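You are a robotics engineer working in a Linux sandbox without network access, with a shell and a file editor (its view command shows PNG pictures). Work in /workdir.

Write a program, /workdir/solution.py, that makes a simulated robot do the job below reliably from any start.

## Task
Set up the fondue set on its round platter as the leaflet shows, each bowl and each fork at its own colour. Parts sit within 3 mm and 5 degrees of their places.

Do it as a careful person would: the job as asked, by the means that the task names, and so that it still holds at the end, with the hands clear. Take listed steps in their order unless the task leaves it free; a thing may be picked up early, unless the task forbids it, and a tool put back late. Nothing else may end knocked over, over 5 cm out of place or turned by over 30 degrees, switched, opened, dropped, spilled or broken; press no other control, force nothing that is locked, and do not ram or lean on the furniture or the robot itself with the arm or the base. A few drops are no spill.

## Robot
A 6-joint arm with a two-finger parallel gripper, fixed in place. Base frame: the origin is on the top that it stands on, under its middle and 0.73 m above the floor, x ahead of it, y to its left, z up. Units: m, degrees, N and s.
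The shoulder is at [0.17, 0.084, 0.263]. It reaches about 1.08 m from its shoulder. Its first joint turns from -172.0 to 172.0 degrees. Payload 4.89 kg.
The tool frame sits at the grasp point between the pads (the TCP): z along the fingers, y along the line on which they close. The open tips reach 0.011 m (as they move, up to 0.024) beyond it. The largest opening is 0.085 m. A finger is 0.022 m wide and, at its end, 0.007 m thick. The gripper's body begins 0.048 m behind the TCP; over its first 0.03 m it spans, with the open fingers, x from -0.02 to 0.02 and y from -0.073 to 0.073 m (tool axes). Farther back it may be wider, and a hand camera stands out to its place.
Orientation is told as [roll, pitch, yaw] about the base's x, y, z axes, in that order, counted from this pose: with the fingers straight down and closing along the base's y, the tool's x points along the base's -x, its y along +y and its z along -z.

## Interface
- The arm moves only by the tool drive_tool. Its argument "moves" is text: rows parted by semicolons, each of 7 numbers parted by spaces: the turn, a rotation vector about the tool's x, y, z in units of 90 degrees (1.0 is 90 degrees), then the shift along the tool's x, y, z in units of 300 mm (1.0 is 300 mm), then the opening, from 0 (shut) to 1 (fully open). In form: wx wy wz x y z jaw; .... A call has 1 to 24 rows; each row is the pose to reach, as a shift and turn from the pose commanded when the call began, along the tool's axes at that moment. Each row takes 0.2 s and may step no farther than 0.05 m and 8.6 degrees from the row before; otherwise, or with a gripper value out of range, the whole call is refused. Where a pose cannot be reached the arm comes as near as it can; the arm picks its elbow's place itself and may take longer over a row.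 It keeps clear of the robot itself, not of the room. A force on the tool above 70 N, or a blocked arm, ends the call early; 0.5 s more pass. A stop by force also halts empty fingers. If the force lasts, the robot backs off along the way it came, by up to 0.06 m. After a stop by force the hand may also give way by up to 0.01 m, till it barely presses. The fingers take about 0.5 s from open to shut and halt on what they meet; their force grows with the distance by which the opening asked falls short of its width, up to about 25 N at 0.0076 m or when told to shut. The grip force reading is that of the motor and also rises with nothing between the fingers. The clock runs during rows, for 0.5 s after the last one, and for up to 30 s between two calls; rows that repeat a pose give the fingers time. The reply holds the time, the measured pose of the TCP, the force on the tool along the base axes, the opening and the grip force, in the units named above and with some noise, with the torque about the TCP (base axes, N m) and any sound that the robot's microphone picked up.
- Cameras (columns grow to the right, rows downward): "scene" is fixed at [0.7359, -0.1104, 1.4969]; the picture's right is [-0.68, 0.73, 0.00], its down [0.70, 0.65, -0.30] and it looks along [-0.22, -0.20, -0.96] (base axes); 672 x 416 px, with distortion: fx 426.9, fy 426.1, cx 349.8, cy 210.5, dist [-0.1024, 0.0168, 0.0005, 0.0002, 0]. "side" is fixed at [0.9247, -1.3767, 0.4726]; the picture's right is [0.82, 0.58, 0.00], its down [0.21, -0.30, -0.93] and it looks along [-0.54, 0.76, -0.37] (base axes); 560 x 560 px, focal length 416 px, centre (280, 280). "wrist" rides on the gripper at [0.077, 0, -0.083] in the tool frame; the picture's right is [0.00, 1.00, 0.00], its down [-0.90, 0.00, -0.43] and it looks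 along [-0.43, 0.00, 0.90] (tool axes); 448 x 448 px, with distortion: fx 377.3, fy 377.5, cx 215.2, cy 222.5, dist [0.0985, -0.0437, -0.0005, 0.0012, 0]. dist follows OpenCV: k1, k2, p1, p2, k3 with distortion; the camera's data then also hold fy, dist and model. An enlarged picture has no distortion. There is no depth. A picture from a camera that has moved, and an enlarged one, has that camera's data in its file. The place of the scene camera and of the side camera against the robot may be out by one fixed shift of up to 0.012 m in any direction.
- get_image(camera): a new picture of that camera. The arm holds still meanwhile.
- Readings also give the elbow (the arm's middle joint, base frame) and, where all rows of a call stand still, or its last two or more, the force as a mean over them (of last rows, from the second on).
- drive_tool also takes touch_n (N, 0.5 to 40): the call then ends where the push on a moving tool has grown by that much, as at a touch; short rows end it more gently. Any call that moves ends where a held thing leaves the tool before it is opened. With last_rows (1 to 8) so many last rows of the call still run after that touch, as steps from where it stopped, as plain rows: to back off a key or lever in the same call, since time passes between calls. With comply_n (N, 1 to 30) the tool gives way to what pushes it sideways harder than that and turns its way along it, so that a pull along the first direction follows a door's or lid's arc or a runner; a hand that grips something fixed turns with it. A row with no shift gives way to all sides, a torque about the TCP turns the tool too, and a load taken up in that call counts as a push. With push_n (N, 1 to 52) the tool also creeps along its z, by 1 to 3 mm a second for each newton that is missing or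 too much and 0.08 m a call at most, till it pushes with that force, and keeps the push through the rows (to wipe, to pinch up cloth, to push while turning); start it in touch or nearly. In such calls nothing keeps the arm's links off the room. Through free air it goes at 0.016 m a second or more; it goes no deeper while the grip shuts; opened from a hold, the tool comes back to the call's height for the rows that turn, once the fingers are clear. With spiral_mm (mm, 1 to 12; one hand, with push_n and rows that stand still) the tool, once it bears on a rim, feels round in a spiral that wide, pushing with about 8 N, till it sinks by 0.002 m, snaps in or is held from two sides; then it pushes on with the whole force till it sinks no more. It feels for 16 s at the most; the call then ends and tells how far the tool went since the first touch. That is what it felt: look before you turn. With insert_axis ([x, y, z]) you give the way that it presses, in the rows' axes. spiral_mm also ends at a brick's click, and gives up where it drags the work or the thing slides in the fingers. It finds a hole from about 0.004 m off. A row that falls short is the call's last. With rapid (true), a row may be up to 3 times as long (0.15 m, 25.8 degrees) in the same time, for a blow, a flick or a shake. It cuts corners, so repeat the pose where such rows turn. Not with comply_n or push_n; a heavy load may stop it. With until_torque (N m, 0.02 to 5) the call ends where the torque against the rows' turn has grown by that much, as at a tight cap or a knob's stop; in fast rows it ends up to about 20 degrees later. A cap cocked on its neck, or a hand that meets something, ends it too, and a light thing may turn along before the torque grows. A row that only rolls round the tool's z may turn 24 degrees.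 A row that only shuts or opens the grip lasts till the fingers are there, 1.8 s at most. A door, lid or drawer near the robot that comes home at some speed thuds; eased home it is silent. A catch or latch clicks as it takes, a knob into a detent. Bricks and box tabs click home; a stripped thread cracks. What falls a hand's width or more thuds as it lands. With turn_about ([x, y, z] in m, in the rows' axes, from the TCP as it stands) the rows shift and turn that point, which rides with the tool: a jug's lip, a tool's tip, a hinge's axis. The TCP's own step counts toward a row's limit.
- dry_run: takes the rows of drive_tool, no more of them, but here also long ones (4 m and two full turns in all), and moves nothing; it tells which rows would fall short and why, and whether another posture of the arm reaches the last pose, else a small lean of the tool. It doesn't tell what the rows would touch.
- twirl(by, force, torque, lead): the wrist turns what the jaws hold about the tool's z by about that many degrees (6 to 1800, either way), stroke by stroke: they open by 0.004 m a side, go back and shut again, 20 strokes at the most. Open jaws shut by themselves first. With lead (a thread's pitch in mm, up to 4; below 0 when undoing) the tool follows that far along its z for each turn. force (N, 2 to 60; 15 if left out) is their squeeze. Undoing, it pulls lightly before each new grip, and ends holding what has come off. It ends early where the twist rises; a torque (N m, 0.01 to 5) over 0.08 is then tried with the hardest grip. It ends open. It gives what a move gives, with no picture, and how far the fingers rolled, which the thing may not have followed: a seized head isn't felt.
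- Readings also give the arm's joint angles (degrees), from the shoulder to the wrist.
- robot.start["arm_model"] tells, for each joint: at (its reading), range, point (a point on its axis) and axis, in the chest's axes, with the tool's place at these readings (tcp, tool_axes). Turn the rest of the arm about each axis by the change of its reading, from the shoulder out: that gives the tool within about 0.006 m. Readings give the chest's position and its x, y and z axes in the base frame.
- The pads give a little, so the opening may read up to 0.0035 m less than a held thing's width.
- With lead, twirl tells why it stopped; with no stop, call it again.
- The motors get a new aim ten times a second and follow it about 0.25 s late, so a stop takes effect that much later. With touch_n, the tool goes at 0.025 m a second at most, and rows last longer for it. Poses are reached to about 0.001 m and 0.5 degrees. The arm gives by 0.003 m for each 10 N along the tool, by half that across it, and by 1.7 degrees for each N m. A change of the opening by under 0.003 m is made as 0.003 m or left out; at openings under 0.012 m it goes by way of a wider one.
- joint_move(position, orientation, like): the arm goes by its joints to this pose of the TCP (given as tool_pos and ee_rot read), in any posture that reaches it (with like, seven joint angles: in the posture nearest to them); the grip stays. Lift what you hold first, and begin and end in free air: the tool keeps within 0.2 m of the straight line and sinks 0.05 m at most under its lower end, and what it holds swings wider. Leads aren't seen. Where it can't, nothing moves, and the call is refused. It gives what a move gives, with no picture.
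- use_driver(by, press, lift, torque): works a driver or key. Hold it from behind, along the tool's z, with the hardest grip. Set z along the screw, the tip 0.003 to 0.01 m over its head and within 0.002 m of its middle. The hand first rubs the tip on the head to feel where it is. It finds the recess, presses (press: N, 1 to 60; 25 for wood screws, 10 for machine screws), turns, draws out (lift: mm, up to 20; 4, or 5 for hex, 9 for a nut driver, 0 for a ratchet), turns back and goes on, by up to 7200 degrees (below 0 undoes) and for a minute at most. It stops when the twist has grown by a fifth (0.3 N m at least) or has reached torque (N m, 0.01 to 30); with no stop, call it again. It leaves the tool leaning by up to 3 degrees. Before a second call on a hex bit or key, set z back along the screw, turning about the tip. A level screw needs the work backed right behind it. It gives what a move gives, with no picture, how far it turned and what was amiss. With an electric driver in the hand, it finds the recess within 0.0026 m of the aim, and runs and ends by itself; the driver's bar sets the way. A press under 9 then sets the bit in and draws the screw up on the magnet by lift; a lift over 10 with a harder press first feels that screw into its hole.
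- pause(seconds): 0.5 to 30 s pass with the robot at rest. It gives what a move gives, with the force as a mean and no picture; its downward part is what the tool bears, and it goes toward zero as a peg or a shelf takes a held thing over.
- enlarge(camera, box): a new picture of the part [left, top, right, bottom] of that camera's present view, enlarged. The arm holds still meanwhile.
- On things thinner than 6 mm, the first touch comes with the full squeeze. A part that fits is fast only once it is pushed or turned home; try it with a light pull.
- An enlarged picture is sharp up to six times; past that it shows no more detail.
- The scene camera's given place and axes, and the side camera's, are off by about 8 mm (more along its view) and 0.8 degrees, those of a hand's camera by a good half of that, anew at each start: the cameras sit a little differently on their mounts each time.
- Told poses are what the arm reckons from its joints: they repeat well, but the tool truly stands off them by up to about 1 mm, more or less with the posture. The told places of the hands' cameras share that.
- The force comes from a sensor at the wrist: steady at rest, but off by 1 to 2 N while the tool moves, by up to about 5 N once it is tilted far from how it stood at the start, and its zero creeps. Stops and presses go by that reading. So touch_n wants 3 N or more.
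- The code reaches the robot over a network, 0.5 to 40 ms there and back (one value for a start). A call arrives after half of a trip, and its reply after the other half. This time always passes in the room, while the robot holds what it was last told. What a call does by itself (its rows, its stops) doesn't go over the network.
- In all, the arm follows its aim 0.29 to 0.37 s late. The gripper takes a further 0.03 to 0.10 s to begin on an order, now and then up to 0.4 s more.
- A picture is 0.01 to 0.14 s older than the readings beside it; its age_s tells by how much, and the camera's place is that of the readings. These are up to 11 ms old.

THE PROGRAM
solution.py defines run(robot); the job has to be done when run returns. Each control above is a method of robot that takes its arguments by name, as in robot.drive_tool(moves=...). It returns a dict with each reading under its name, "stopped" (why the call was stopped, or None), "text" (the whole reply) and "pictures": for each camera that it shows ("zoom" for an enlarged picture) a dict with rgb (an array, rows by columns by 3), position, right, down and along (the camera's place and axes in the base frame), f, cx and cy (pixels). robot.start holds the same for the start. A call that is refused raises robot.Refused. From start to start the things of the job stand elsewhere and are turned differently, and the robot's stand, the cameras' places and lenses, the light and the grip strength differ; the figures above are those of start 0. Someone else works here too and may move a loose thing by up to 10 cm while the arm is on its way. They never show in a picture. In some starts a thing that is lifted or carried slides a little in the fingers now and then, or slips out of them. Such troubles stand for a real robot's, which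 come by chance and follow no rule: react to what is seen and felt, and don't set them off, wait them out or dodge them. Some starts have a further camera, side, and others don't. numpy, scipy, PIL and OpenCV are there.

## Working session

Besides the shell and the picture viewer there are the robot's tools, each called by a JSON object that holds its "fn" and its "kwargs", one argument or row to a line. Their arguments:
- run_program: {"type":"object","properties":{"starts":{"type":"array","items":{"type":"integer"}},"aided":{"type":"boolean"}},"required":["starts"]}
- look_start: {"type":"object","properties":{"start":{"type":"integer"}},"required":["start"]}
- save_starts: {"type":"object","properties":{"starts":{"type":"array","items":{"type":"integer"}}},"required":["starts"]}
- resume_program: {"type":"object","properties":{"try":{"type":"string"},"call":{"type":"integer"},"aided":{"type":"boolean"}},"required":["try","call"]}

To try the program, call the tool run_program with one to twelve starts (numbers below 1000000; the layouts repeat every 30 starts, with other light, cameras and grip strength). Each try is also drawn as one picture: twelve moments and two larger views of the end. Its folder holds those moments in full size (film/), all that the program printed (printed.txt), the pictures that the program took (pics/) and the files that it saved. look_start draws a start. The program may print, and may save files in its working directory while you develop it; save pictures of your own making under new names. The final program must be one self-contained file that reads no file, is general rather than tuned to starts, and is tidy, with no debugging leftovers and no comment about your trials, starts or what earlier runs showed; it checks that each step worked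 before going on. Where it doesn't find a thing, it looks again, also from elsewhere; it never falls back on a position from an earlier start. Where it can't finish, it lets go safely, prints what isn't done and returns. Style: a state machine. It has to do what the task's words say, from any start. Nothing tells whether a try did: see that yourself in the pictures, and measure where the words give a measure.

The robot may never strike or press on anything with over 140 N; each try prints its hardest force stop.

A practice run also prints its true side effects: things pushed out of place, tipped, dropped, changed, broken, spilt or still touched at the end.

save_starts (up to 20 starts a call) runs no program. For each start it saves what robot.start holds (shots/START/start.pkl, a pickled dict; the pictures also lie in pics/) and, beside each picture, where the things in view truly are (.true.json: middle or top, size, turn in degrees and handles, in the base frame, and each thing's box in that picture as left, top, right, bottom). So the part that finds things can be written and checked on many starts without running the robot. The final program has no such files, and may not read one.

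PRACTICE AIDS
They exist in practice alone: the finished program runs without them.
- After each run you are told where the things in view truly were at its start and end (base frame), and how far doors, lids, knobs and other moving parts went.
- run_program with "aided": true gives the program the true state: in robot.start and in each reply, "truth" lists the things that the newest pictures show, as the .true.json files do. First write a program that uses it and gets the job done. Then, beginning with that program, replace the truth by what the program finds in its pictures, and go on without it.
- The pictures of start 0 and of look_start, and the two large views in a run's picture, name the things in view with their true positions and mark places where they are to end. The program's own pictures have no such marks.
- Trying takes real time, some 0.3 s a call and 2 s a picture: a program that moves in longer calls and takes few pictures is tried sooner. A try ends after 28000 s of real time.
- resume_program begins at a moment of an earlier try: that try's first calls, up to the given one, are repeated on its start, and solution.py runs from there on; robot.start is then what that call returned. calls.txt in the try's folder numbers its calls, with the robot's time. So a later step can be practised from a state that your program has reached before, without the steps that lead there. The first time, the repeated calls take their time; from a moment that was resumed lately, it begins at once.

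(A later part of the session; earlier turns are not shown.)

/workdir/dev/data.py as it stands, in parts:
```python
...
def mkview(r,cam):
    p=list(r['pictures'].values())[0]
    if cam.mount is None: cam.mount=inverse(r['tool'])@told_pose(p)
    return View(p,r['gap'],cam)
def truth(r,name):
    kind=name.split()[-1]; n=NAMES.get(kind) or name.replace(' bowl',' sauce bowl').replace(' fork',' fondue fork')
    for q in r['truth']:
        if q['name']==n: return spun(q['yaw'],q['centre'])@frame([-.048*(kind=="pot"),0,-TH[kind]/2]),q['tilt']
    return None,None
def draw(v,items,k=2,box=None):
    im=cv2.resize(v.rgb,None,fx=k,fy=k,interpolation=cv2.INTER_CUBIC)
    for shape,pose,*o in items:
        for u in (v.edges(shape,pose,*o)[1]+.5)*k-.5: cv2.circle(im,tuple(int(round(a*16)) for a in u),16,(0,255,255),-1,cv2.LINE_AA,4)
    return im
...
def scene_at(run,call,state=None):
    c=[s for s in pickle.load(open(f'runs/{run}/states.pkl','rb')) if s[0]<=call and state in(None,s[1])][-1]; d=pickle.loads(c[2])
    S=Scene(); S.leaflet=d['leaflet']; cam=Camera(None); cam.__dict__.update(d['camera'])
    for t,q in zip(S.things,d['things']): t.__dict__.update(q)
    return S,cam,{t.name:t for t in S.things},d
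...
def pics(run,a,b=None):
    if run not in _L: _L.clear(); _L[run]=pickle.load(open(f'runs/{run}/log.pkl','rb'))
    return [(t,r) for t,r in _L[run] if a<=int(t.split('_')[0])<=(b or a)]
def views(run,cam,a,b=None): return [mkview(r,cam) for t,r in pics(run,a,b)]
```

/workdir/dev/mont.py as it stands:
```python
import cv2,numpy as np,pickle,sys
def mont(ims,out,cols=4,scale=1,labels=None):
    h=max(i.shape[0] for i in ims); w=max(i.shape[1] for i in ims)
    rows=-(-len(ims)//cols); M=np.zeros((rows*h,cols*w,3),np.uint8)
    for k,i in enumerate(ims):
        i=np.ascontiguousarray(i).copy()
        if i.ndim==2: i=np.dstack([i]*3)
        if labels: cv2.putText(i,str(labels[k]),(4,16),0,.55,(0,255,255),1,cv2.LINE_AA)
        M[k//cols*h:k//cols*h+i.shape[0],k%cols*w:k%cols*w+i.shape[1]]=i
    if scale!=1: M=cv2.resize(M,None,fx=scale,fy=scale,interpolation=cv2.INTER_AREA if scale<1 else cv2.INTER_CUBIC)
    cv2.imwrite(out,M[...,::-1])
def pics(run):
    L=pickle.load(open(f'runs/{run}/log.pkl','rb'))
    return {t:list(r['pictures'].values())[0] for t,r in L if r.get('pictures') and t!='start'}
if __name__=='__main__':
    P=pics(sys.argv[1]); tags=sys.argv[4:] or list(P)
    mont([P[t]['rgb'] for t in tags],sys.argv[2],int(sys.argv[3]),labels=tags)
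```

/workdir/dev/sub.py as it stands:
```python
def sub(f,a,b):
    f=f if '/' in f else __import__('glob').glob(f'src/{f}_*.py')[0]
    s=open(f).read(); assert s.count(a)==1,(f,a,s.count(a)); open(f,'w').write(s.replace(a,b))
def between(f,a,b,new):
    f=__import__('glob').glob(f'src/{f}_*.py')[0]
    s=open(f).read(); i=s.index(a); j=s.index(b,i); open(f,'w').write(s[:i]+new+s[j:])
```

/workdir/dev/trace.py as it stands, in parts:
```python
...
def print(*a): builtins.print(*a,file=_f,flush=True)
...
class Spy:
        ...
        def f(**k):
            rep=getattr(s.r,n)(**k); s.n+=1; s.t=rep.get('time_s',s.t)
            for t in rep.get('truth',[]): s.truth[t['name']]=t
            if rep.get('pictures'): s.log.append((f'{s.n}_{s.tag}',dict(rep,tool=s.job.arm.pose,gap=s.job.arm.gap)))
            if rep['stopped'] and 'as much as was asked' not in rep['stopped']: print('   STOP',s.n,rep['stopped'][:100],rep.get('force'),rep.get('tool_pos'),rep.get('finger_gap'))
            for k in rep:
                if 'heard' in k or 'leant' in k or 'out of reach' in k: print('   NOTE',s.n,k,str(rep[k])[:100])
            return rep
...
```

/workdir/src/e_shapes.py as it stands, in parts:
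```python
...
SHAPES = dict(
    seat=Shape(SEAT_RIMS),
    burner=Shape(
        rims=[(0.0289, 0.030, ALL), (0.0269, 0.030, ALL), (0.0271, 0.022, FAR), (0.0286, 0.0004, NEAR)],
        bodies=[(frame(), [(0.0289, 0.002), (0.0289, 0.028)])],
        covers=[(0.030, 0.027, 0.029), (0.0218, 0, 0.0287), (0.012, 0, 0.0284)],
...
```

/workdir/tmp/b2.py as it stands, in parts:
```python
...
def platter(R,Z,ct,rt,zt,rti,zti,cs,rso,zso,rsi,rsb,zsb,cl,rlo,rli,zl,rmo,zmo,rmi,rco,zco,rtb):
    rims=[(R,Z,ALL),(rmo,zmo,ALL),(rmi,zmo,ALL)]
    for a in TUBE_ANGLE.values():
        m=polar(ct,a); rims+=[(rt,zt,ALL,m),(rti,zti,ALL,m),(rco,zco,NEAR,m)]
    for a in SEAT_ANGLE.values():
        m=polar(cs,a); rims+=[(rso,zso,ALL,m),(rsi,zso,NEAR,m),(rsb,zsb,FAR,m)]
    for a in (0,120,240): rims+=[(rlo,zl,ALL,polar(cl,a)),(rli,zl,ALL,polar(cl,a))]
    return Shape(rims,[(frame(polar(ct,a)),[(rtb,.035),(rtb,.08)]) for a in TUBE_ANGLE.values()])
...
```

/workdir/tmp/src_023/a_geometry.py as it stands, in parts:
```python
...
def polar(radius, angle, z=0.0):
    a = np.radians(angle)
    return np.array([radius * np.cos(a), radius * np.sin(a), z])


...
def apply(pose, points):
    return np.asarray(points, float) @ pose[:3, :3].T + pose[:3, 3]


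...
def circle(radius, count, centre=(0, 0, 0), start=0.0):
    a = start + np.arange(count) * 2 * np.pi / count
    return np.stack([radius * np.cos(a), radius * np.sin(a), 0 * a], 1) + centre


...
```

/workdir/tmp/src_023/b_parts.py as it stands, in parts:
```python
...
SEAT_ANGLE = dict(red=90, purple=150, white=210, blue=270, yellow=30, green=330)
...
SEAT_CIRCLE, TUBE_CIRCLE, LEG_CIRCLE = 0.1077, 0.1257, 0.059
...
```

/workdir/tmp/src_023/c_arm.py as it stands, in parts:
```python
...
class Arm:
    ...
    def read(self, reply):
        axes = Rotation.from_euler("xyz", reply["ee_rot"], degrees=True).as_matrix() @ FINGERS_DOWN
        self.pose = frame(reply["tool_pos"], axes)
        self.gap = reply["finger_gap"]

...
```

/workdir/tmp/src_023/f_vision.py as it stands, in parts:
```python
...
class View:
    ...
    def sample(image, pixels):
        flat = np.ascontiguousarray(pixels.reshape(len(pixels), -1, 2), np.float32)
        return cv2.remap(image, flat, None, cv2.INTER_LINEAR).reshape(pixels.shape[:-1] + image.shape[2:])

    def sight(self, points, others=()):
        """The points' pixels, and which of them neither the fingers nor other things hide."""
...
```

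View /workdir/tmp/a.png

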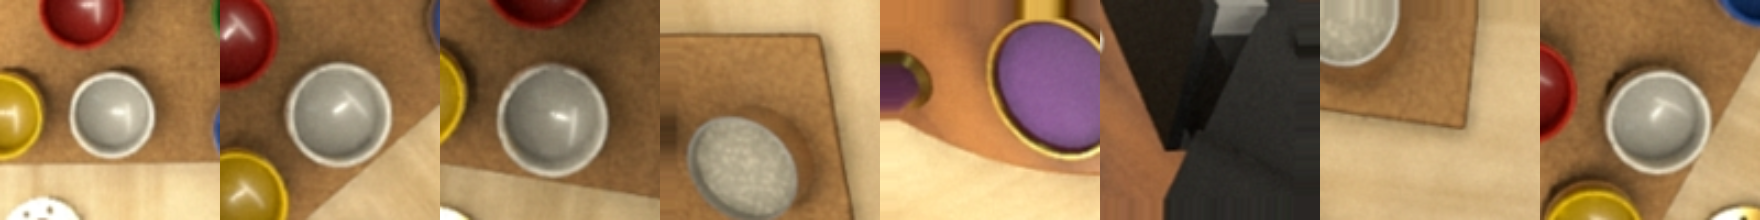

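```bash
cd /workdir && cat > tmp/v2.py <<'E'
exec(open('dev/data.py').read())
import os
for run in sorted(os.listdir('runs')):
    if run[:3] not in('022','023'): continue
    S,cam,N,d=scene_at(run,20); V=views(run,cam,9,20)
    seat = apply(S.platter.pose, circle(0.012, 12, polar(SEAT_CIRCLE, SEAT_ANGLE["white"], 0.024)))
    W=np.vstack([v.sample(v.rgb,px)[s] for v in V for px,s in [v.sight(seat)]]).astype(float)
    good=W[(W.max(1)<250)]
    fing=np.vstack([v.rgb[v.free==0][::50] for v in V]).astype(float); fing=fing[(fing.mean(1)>30)&(fing.max(1)-fing.min(1)<.35*fing.max(1))]
    allp=np.vstack([v.rgb[v.free>0][::20] for v in V]).astype(float); pale=allp[(allp.max(1)<250)&(allp.min(1)>120)&(allp.min(1)>.8*allp.max(1))]
    g=lambda w:np.median(w.mean(1,keepdims=True)/(w+1e-3),0)
    print(run[-2:],cam.balance,len(W),len(good),np.median(W,0),'fing',g(fing),'pale',len(pale),g(pale))
E
python3 tmp/v2.py | sed 's/np.float64//g'
cat > tmp/v3.py <<'E'
exec(open('dev/data.py').read())
run='023_start77'
S,cam,N,d=scene_at(run,306,'GRASP'); f=N['pot']; tiles=[]
for t,r in pics(run,300,309):
    v=mkview(r,cam); tiles.append(draw(v,[(SHAPES['pot'],f.pose)],k=1)); print(t)
run='023_start74'
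S,cam,N,d=scene_at(run,253,'CARRY'); f=N['stand']; t2=[]
for t,r in pics(run,250,259):
    v=mkview(r,cam); t2.append(v.rgb); print(t,r['gap'],truth(r,'stand')[1])
cv2.imwrite('tmp/a.png',cv2.cvtColor(np.vstack([np.hstack(tiles[:4]),np.hstack(t2[:4])]),cv2.COLOR_RGB2BGR))
E
python3 tmp/v3.py
```

```text
60 [0.97 0.99 1.04] 72 3 [255. 254. 248.] fing [0.91 1.   1.12] pale 4534 [0.94 0.99 1.08]
62 [0.97 1.01 1.02] 72 12 [254.  253.  250.5] fing [0.87 1.01 1.15] pale 5003 [0.95 1.01 1.04]
63 [0.96 0.99 1.05] 72 37 [249. 241. 229.] fing [0.91 1.   1.11] pale 3620 [0.93 0.99 1.1 ]
65 [1.04 1.   0.97] 72 12 [250. 254. 254.] fing [0.92 0.99 1.09] pale 7554 [0.99 0.99 1.02]
68 [1.02 0.99 0.99] 71 23 [249. 254. 254.] fing [0.9  0.98 1.15] pale 6048 [0.99 0.99 1.02]
69 [1. 1. 1.] 60 40 [242.  233.5 220.5] fing [0.92 1.   1.09] pale 3940 [0.93 1.   1.09]
70 [1. 1. 1.] 72 0 [255.  255.  252.5] fing [0.92 0.99 1.11] pale 3422 [0.93 0.99 1.08]
71 [0.99 1.   1.01] 70 70 [222. 219. 215.] fing [0.91 1.   1.11] pale 4277 [0.96 1.   1.05]
72 [1. 1. 1.] 71 59 [235. 235. 236.] fing [0.88 1.   1.13] pale 5500 [0.97 1.   1.03]
73 [0.99 0.99 1.02] 72 29 [252.  251.  249.5] fing [0.88 0.99 1.16] pale 4663 [0.96 0.99 1.05]
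74 [0.93 1.01 1.06] 72 36 [248.5 231.5 220.5] fing [0.91 1.02 1.1 ] pale 3853 [0.91 1.01 1.1 ]
75 [0.93 0.97 1.12] 71 12 [255. 254. 223.] fing [0.9  0.97 1.17] pale 185 [0.93 0.97 1.12]
76 [0.76 0.98 1.53] 68 2 [254. 254. 253.] fing [0.91 0.98 1.13] pale 3626 [0.93 0.98 1.11]
77 [1. 1. 1.] 60 46 [246. 244. 240.] fing [0.88 0.99 1.14] pale 4887 [0.97 0.99 1.04]
78 [1. 1. 1.] 72 64 [242.  237.  220.5] fing [0.9  0.99 1.13] pale 2170 [0.92 0.99 1.11]
79 [0.99 0.99 1.02] 72 16 [253. 253. 251.] fing [0.92 0.99 1.1 ] pale 4025 [0.95 0.99 1.06]
80 [1. 1. 1.] 72 0 [253. 255. 255.] fing [0.91 0.99 1.14] pale 4415 [0.97 0.98 1.04]
81 [1. 1. 1.] 72 0 [253.  254.5 255. ] fing [0.89 1.   1.14] pale 5188 [0.98 1.   1.02]
82 [0.94 0.99 1.08] 72 72 [238. 228. 208.] fing [0.9  1.   1.14] pale 1017 [0.92 0.99 1.11]
83 [1. 1. 1.] 72 72 [229.  221.  208.5] fing [0.91 1.   1.11] pale 3116 [0.92 1.   1.1 ]
301_pot_APPROACH
303_pot_APPROACH
306_pot_APPROACH
309_pot_GRASP
250_stand_GRASP 0.0344 0
253_stand_LIFT 0.0168 23
254_stand_CARRY 0.0168 23Traceback (most recent call last):
  File "/workdir/tmp/v3.py", line 10, in <module>
    cv2.imwrite('tmp/a.png',cv2.cvtColor(np.vstack([np.hstack(tiles[:4]),np.hstack(t2[:4])]),cv2.COLOR_RGB2BGR))
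                                         ~~~~~~~~~^^^^^^^^^^^^^^^^^^^^^^^^^^^^^^^^^^^^^^^^^^
    return _nx.concatenate(arrs, 0, dtype=dtype, casting=casting)
           ~~~~~~~~~~~~~~~^^^^^^^^^^^^^^^^^^^^^^^^^^^^^^^^^^^^^^^
ValueError: all the input array dimensions except for the concatenation axis must match exactly, but along dimension 1, the array at index 0 has size 1792 and the array at index 1 has size 1344
```

View /workdir/tmp/a.png

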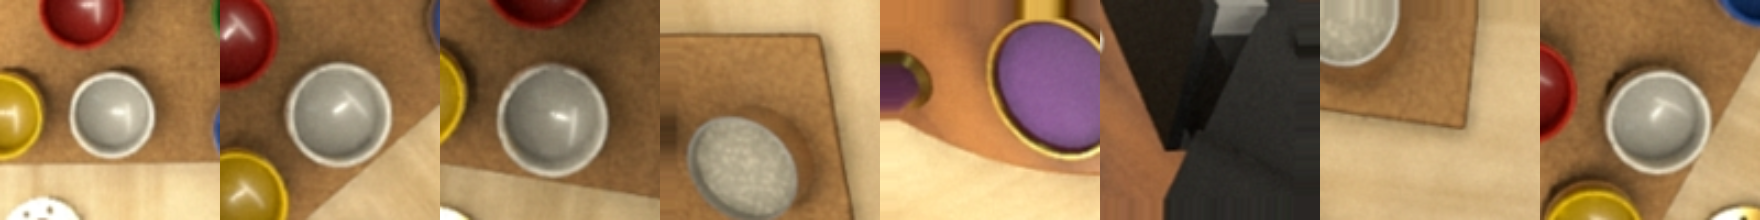

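```bash
cd /workdir && python3 - <<'E'
exec(open('dev/sub.py').read())
between('g','''        whites = whites[whites.max(1) < 250]''','''    def in_hand''','''        whites = sorted(whites[whites.min(1) > 0.7 * whites.max(1)].tolist(), key=sum)
        if len(whites) >= 12:
            white = np.median(whites[:len(whites) // 3], 0)
            camera.balance = white.mean() / white
            for view in views:
                view.maps.clear()

''')
E
sed -i 's/np.hstack(t2\[:4\])/np.hstack((t2+t2)[:4])/' tmp/v3.py; python3 tmp/v3.py >/dev/null
```

```text
(no output)
```

View /workdir/tmp/a.png

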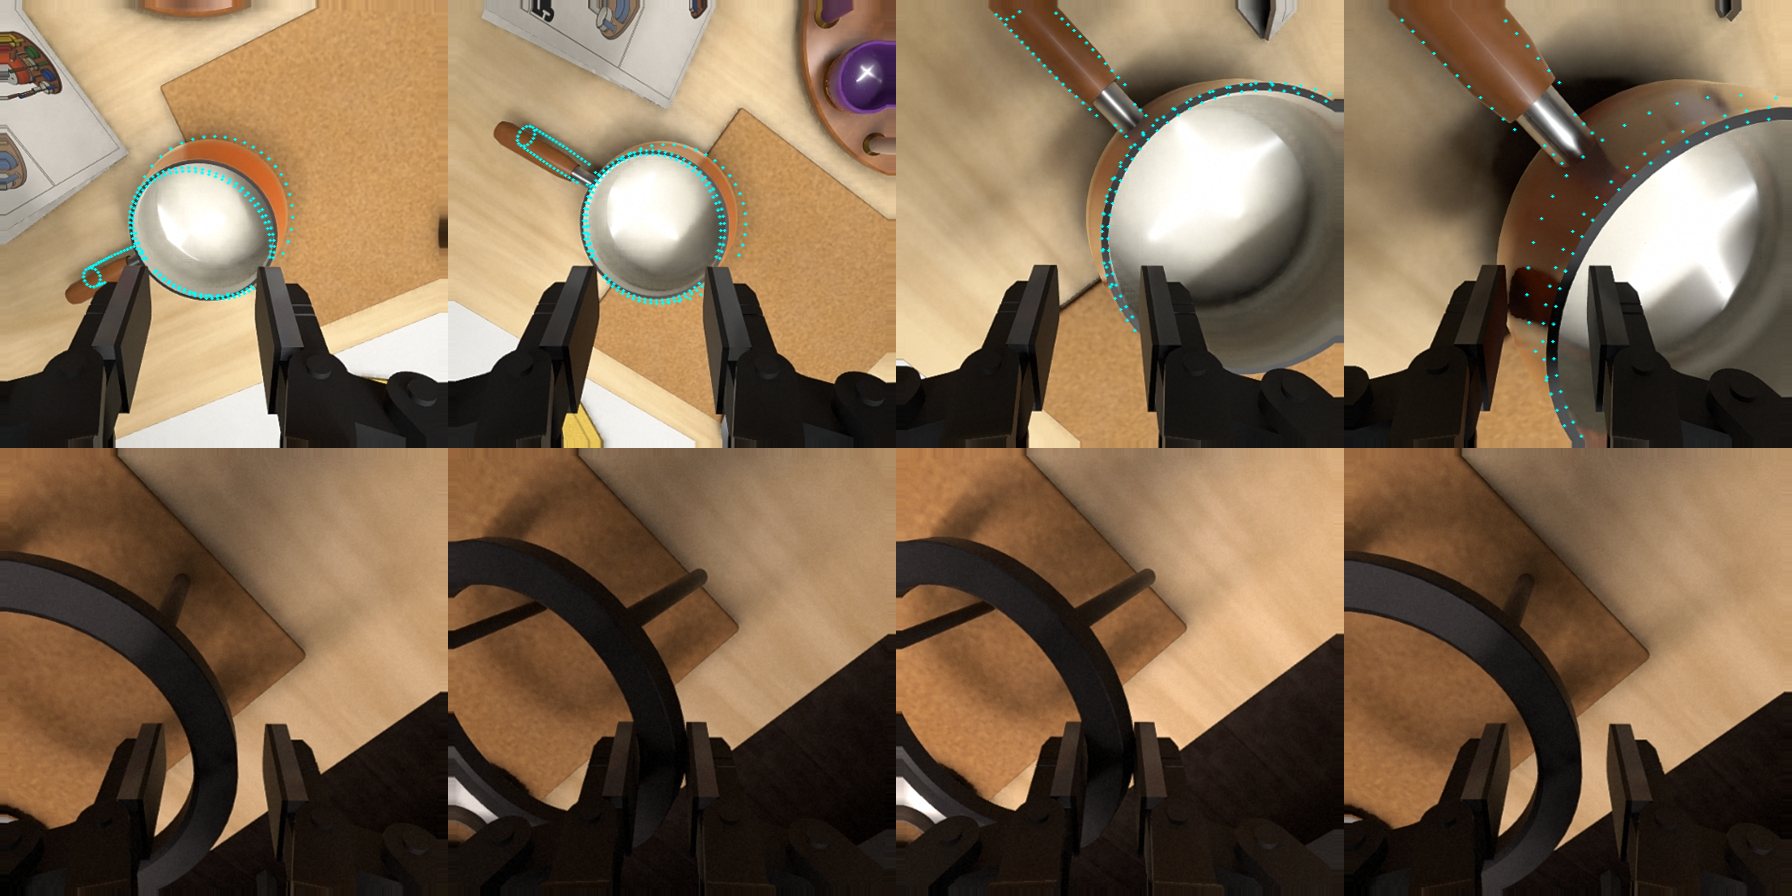

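```bash
cd /workdir && wc src/*.py && ls runs | tail -5
```

```text
  107   397  3083 src/a_geometry.py
   98   478  4038 src/b_parts.py
  252  1413 11238 src/c_arm.py
   73   449  3469 src/d_grasp.py
  151  1025  8909 src/e_shapes.py
  265  1860 14619 src/f_vision.py
  311  2091 17841 src/g_scene.py
  603  3056 29428 src/h_task.py
 1860 10769 92625 total
023_start79
023_start80
023_start81
023_start82
023_start83
```

```bash
cd /workdir && cat src/d_grasp.py src/c_arm.py
```

```text
# ------------------------------------------------------------------ choosing how to hold a part

# Width between the pads, opening on the way in, and the lowest level the finger tips may reach.
GRIPS = dict(burner=(0.058, 0.070, 0.011), top=(0.031, 0.046, 0.0115), bowl=(0.058, 0.070, 0.013),
             stand=(0.014, 0.034, 0.070), pot=(0.0065, 0.026, 0.060), ring=(0.055, 0.072, 0.0165),
             fork=(0.012, 0.025, 0.198))
APPROACH = 0.06


def grips_for(kind):
    """Tool poses in the part's frame that hold it, with a cost for being unsteady or hard to watch."""
    width, _, floor = GRIPS[kind]
    pitches = dict(fork=(8, 15), ring=(15, 25, 35, 45, 52)).get(kind, (15, 25, 35, 45))
    yaws = dict(fork=(90, 270), ring=range(0, 360, 6)).get(kind, range(0, 360, 15))
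    for pitch in (0, *pitches, *np.negative(pitches)):
        lean = np.radians(pitch)
        height = floor + finger_reach(width) * np.cos(lean) + 0.011 * abs(np.sin(lean))
        cost = abs(pitch) / 45 + max(-pitch, 0) / 20
        for yaw in yaws:
            if kind not in ("stand", "pot"):
                yield hand_pose(height * UP, yaw, pitch), cost
            elif kind == "stand" or abs(wrap(yaw)) > 40:
                for side in (90, -90):
                    hides_handle = kind == "pot" and not 0 < wrap(yaw) * side / 90 < 65
                    rim = LEG_CIRCLE if kind == "stand" else 0.061
                    yield hand_pose(polar(rim, yaw, height), yaw + side, pitch), cost + hides_handle


def backed_off(pose, distance):
    return shifted(pose, -distance * pose[:3, 2])


def room_to_work(space, pose, opening, rise):
    """Room for going in to the pose, opening or shutting there, and lifting."""
    poses = [pose, backed_off(pose, 0.02), backed_off(pose, APPROACH), shifted(pose, rise / 2 * UP),
             shifted(pose, rise * UP)]
    return space.room(poses, opening, give_up=0.0)


def choose_release(space, kind, in_hand, goal, present):
    """Of the turns that leave the goal the same, the one with good room and little turning: score and turn."""
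    best = (-np.inf, None)
    present_yaw = lean_and_yaw(present)[1]
    for turn in range(0, 360, SYMMETRY[kind] or 15):
        pose = goal @ spun(turn) @ inverse(in_hand)
        room = room_to_work(space, pose, GRIPS[kind][1], 0.07)
        score = min(room, 0.012) / 0.003 - abs(lean_and_yaw(pose)[1] - present_yaw) / 240
        if room > 0 and score > best[0]:
            best = (score, turn)
    return best


def choose_grip(space, thing, goal, present):
    """The grip that leaves the most room both where the part is and where it is to go: score and grip."""
    present_yaw = lean_and_yaw(present)[1]
    ranked = []
    for grip, cost in grips_for(thing.kind):
        pose = thing.pose @ grip
        room = room_to_work(space, pose, GRIPS[thing.kind][1], 0.07)
        if room > 0:
            cost += abs(lean_and_yaw(pose)[1] - present_yaw) / 480
            cost += 0.8 * sum(norm(pose[:3, :3] - axes) < 0.3 for axes in thing.failed_grips)
            ranked.append((min(room, 0.012) / 0.003 - cost, grip))
    best, best_score = None, -np.inf
    for score, grip in sorted(ranked, key=lambda entry: -entry[0])[:80]:
        if score + 4 <= best_score + 0.15:
            break
        score += choose_release(space, thing.kind, inverse(grip), goal, thing.pose @ grip)[0]
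        if score > best_score:
            best, best_score = grip, score
    return best_score, best


# ------------------------------------------------------------------ the arm's shape and its clearance

FULL_OPENING = 0.085
SHOULDER = np.array([0.06, 0.0, 0.263])
UPPER_ARM, FOREARM = 0.425, 0.392
LINK_RADII = np.array([0.080, 0.080, 0.065, 0.060, 0.046])
ARM_MARGIN = 0.008
MAST_ANGLE = -105.0


def posture(pose):
    """Joint angles (1, 2, 4, 5, 6, 7) and the links' end points, or None out of reach."""
    tcp, x, y, z = pose[:3, 3], pose[:3, 0], pose[:3, 1], pose[:3, 2]
    wrist = tcp - 0.242 * z - SHOULDER
    if np.hypot(*wrist[:2]) < 0.2:
        return None
    j1 = np.arctan2(wrist[1], wrist[0]) - np.arcsin(0.134 / np.hypot(*wrist[:2]))
    ahead = np.array([np.cos(j1), np.sin(j1), 0])
    side = np.array([-ahead[1], ahead[0], 0])
    if abs(z @ side) > 0.95:
        return None
    link = unit(z[2] * -ahead + (z @ ahead) * UP)
    knuckle = wrist - 0.1 * link
    out, up = knuckle @ ahead, knuckle[2]
    bend = (out ** 2 + up ** 2 - UPPER_ARM ** 2 - FOREARM ** 2) / (2 * UPPER_ARM * FOREARM)
    if not -0.92 < bend < 0.965:
        return None
    j4 = np.arccos(bend)
    j2 = np.arctan2(out, up) - np.arctan2(FOREARM * np.sin(j4), UPPER_ARM + FOREARM * bend)
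    j5 = j2 + j4 + np.arctan2(link[2], link @ ahead)
    joints = np.degrees([j1, j2, j4, j5, np.arccos(z @ side), np.arctan2(y @ link, -x @ link)])
    if joints[0] < MAST_ANGLE or abs(joints[5]) > 168 or not -55 < joints[3] < 200:
        return None
    elbow = UPPER_ARM * (np.sin(j2) * ahead + np.cos(j2) * UP)
    links = [(0.138 * side, elbow + 0.138 * side), (elbow + 0.007 * side, knuckle - 0.127 * side),
             (knuckle - 0.127 * side, knuckle), (knuckle, wrist), (wrist, wrist + 0.11 * z)]
    return joints, np.array(links) + SHOULDER


def finger_reach(gap):
    """How far the finger tips stand out beyond the TCP."""
    return np.sqrt(0.0572 ** 2 - (gap / 2 - 0.005) ** 2) - 0.0332


def hand_boxes(gap):
    """Boxes in the tool frame, for y >= 0: pad, finger, linkage, body and camera mount."""
    tip, half = finger_reach(gap), gap / 2
    boxes = np.array([[-0.011, half, tip - 0.02, 0.011, half + 0.010, tip],
                      [-0.012, half, tip - 0.04, 0.012, half + 0.016, tip - 0.018],
                      [-0.020, max(half - 0.012, 0), -0.05, 0.020, half + 0.031, tip - 0.036],
                      [-0.020, -0.1, -0.100, 0.020, 0.062 + 0.13 * gap, -0.048],
                      [-0.042, -0.1, -0.150, 0.042, 0.042, -0.075],
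                      [-0.064, -0.1, -0.116, 0.103, 0.024, -0.072]])
    return boxes[:, :3], boxes[:, 3:]


def load_distance(solids, points):
    """Signed distances from points, given in a part's frame, to that part."""
    nearest = []
    for start, end, radius in solids:
        length = norm(end - start)
        along = (points - start) @ (end - start) / length
        across = norm(points - start - np.outer(along / length, end - start), axis=1)
        outside = np.stack([across - radius, np.maximum(-along, along - length)], 1)
        nearest.append(norm(np.maximum(outside, 0), axis=1) + np.minimum(outside.max(1), 0))
    return np.min(nearest, 0)


class Space:
    """Tells how much room the arm, the hand and a held part have among the obstacles."""

    def __init__(self, balls):
        self.points, self.radii = balls[:, :3], balls[:, 3]

    def arm_room(self, pose):
        found = posture(pose)
        if found is None:
            return -1.0
        room = 1.0
        for (start, end), radius in zip(found[1], LINK_RADII):
            low = min(start[2], end[2])
            near = self.points[:, 2] > low - radius - 0.05
            gaps = line_distance(self.points[near], start, end) - self.radii[near]
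            room = min(room, gaps.min(initial=low - TRAY_TOP) - radius - ARM_MARGIN)
        return room

    def hand_room(self, pose, gap):
        low, high = hand_boxes(gap)
        local = apply(inverse(pose), self.points)
        local[:, 1] = abs(local[:, 1])
        near = (abs(local - [0.02, 0, -0.06]) < [0.14, 0.13, 0.14]).all(1)
        gaps = box_distance(local[near], low, high).min(1) - self.radii[near]
        rise = pose[2, :3] * [1, -np.sign(pose[2, 1]), 1]
        lowest = pose[2, 3] + (np.where(rise > 0, low, high) @ rise).min()
        return gaps.min(initial=lowest + 0.005)

    def load_room(self, pose, kind):
        local = apply(inverse(pose), self.points)
        near = norm(local, axis=1) < 0.3
        gaps = load_distance(SOLIDS[kind], local[near]) - self.radii[near]
        balls = OUTLINES[kind]
        return gaps.min(initial=(apply(pose, balls[:, :3])[:, 2] - balls[:, 3]).min() - TRAY_TOP)

    def room(self, poses, gap, load=None, give_up=-0.02):
        """The least room along the poses; load is (kind, the part's pose in the tool frame)."""
        least = 1.0
        for pose in poses:
            least = min(least, self.arm_room(pose))
            if least > give_up:
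                least = min(least, self.hand_room(pose, gap))
            if least > give_up and load:
                least = min(least, self.load_room(pose @ load[1], load[0]))
            if least <= give_up:
                break
        return least


def lean_and_yaw(pose):
    """Splits the tool's orientation; the yaw is unwound as the last joint has to turn."""
    lean = swing(-UP, pose[:3, 2])
    yaw = azimuth(rotation(-lean) @ -pose[:3, 0])
    wrist = pose[:3, 3] - 0.242 * pose[:3, 2] - SHOULDER
    found = posture(pose)
    natural = found[0][0] - found[0][5] if found else azimuth(wrist) - 15
    return lean, natural + wrap(yaw - natural)


def between(start, end, step=0.045, turn=8.0):
    """Poses along the straight way from one pose (left out) to another."""
    (lean0, yaw0), (lean1, yaw1) = lean_and_yaw(start), lean_and_yaw(end)
    shift = end[:3, 3] - start[:3, 3]
    count = int(max(norm(shift) / step, (abs(yaw1 - yaw0) + norm(lean1 - lean0)) / turn) + 0.999)
    return [frame(start[:3, 3] + f * shift,
                  rotation(lean0 + f * (lean1 - lean0)) @ rotation((yaw0 + f * (yaw1 - yaw0)) * UP) @ FINGERS_DOWN)
            for f in np.linspace(0, 1, max(count, 1) + 1)[1:]]


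def along_way(corners, step=0.045, turn=8.0):
    return [pose for start, end in zip(corners, corners[1:]) for pose in between(start, end, step, turn)]


def detours(start, end):
    """Corners to put between two poses, from the shortest way to ever wider ones."""
    def at_height(pose, z):
        return shifted(pose, max(z - pose[2, 3], 0) * UP)

    yield []
    low, middle = min(start[2, 3], end[2, 3]), (start[:3, 3] + end[:3, 3]) / 2
    for z in low + np.array([0.015, 0.035, 0.07, 0.12, 0.18, 0.25, 0.32]):
        above_start, above_end = at_height(start, z), at_height(end, z)
        yield [above_start, above_end]
        halfway = between(above_start, above_end, 0.01)
        for out in (0.07, 0.15):
            yield [above_start, shifted(halfway[len(halfway) // 2], [out, 0, 0]), above_end]
    random = np.random.default_rng(0)
    for _ in range(120):
        z = low + random.uniform(0.02, 0.32)
        via = [*(middle[:2] + random.normal([0.06, 0], 0.1)), z]
        yield [at_height(start, z * random.integers(2)), frame(via, start[:3, :3]),
               frame(via, end[:3, :3]), at_height(end, z * random.integers(2))]


def find_way(space, start, end, gap, load=None):
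    """Corners of a short way between two poses, or None. Only near its ends may it be tight."""
    ends = [(pose[:3, 3], max(space.room([pose], gap, load), -0.03)) for pose in (start, end)]
    if ends[1][1] < 0:
        return None
    for wanted in (0.014, 0.004):
        for vias in detours(start, end):
            corners = [start]
            for pose in vias + [end]:
                if not np.allclose(pose, corners[-1], atol=1e-4):
                    corners.append(pose)
            if all(max(space.room([pose], gap, load), -0.03)
                   >= min(wanted, *(room - 0.002 + 15 * wanted * norm(pose[:3, 3] - at) for at, room in ends))
                   for pose in along_way(corners, 0.015, 5.0)):
                return corners[1:]
    return None


# ------------------------------------------------------------------ driving the arm

class Setback(Exception):
    """A step did not go as planned."""


class Arm:
    """Drives the tool by absolute poses and keeps track of the pose last commanded."""

    def __init__(self, robot):
        self.robot = robot
        self.read(robot.start)
        self.aim = self.pose
        self.opening = min(self.gap, FULL_OPENING)

    def read(self, reply):
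        axes = Rotation.from_euler("xyz", reply["ee_rot"], degrees=True).as_matrix() @ FINGERS_DOWN
        self.pose = frame(reply["tool_pos"], axes)
        self.gap = reply["finger_gap"]

    def send(self, poses, **options):
        steps = [inverse(self.aim) @ pose for pose in poses]
        rows = [[*rotation_vector(step[:3, :3]) / 90, *step[:3, 3] / 0.3, self.opening / FULL_OPENING]
                for step in steps]
        reply = self.robot.drive_tool(moves=";".join(" ".join(f"{value:.5f}" for value in row) for row in rows),
                                      **options)
        self.read(reply)
        return reply

    def step_back(self, passed):
        """Goes back from the limit of the arm's reach to the last pose that it passed before."""
        nearest = np.argmin([norm(pose - self.pose) for pose in passed])
        self.aim, back = self.pose, passed[max(nearest - 1, 0)]
        self.send(between(self.aim, back)[:22] + [back])

    def drive(self, poses, **options):
        """Runs through the poses, one to a row; tells whether a touch ended it early."""
        while poses:
            back = self.aim[:3, :3].T
            batch = list(itertools.takewhile(lambda pose: np.trace(back @ pose[:3, :3]) > -0.9, poses[:24]))
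            poses = poses[len(batch):]
            reply = self.send(batch, **options)
            stopped, fell_short = reply["stopped"], "out of reach" in reply["text"]
            if stopped and "row's line" in stopped:
                line = batch[-1][:3, 3] - self.aim[:3, 3]
                done = (self.pose[:3, 3] - self.aim[:3, 3]) @ line / (line @ line + 1e-12)
                self.aim = shifted(self.aim, done * line)
                return True
            if fell_short:
                self.step_back([self.aim, *batch])
            if stopped or fell_short or norm(batch[-1][:3, 3] - self.pose[:3, 3]) > 0.015:
                self.aim = self.pose
                raise Setback(stopped or "the arm fell short")
            self.aim = batch[-1]
        return False

    def move(self, *corners, step=0.045, turn=8.0, rest=2, **options):
        poses = along_way([self.aim, *corners], step, turn) or [self.aim]
        return self.drive(poses + poses[-1:] * rest, **options)

    def shift(self, shift, step=0.02):
        self.move(shifted(self.aim, shift), step=step)

    def feel(self, pose, force=3.0, step=0.003):
        """Creeps toward the pose; tells whether it met something on the way."""
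        return self.move(pose, step=step, rest=0, touch_n=force)

    def set_opening(self, opening):
        self.opening = float(np.clip(opening, 0, FULL_OPENING))
        self.drive([self.aim] * 3)
```

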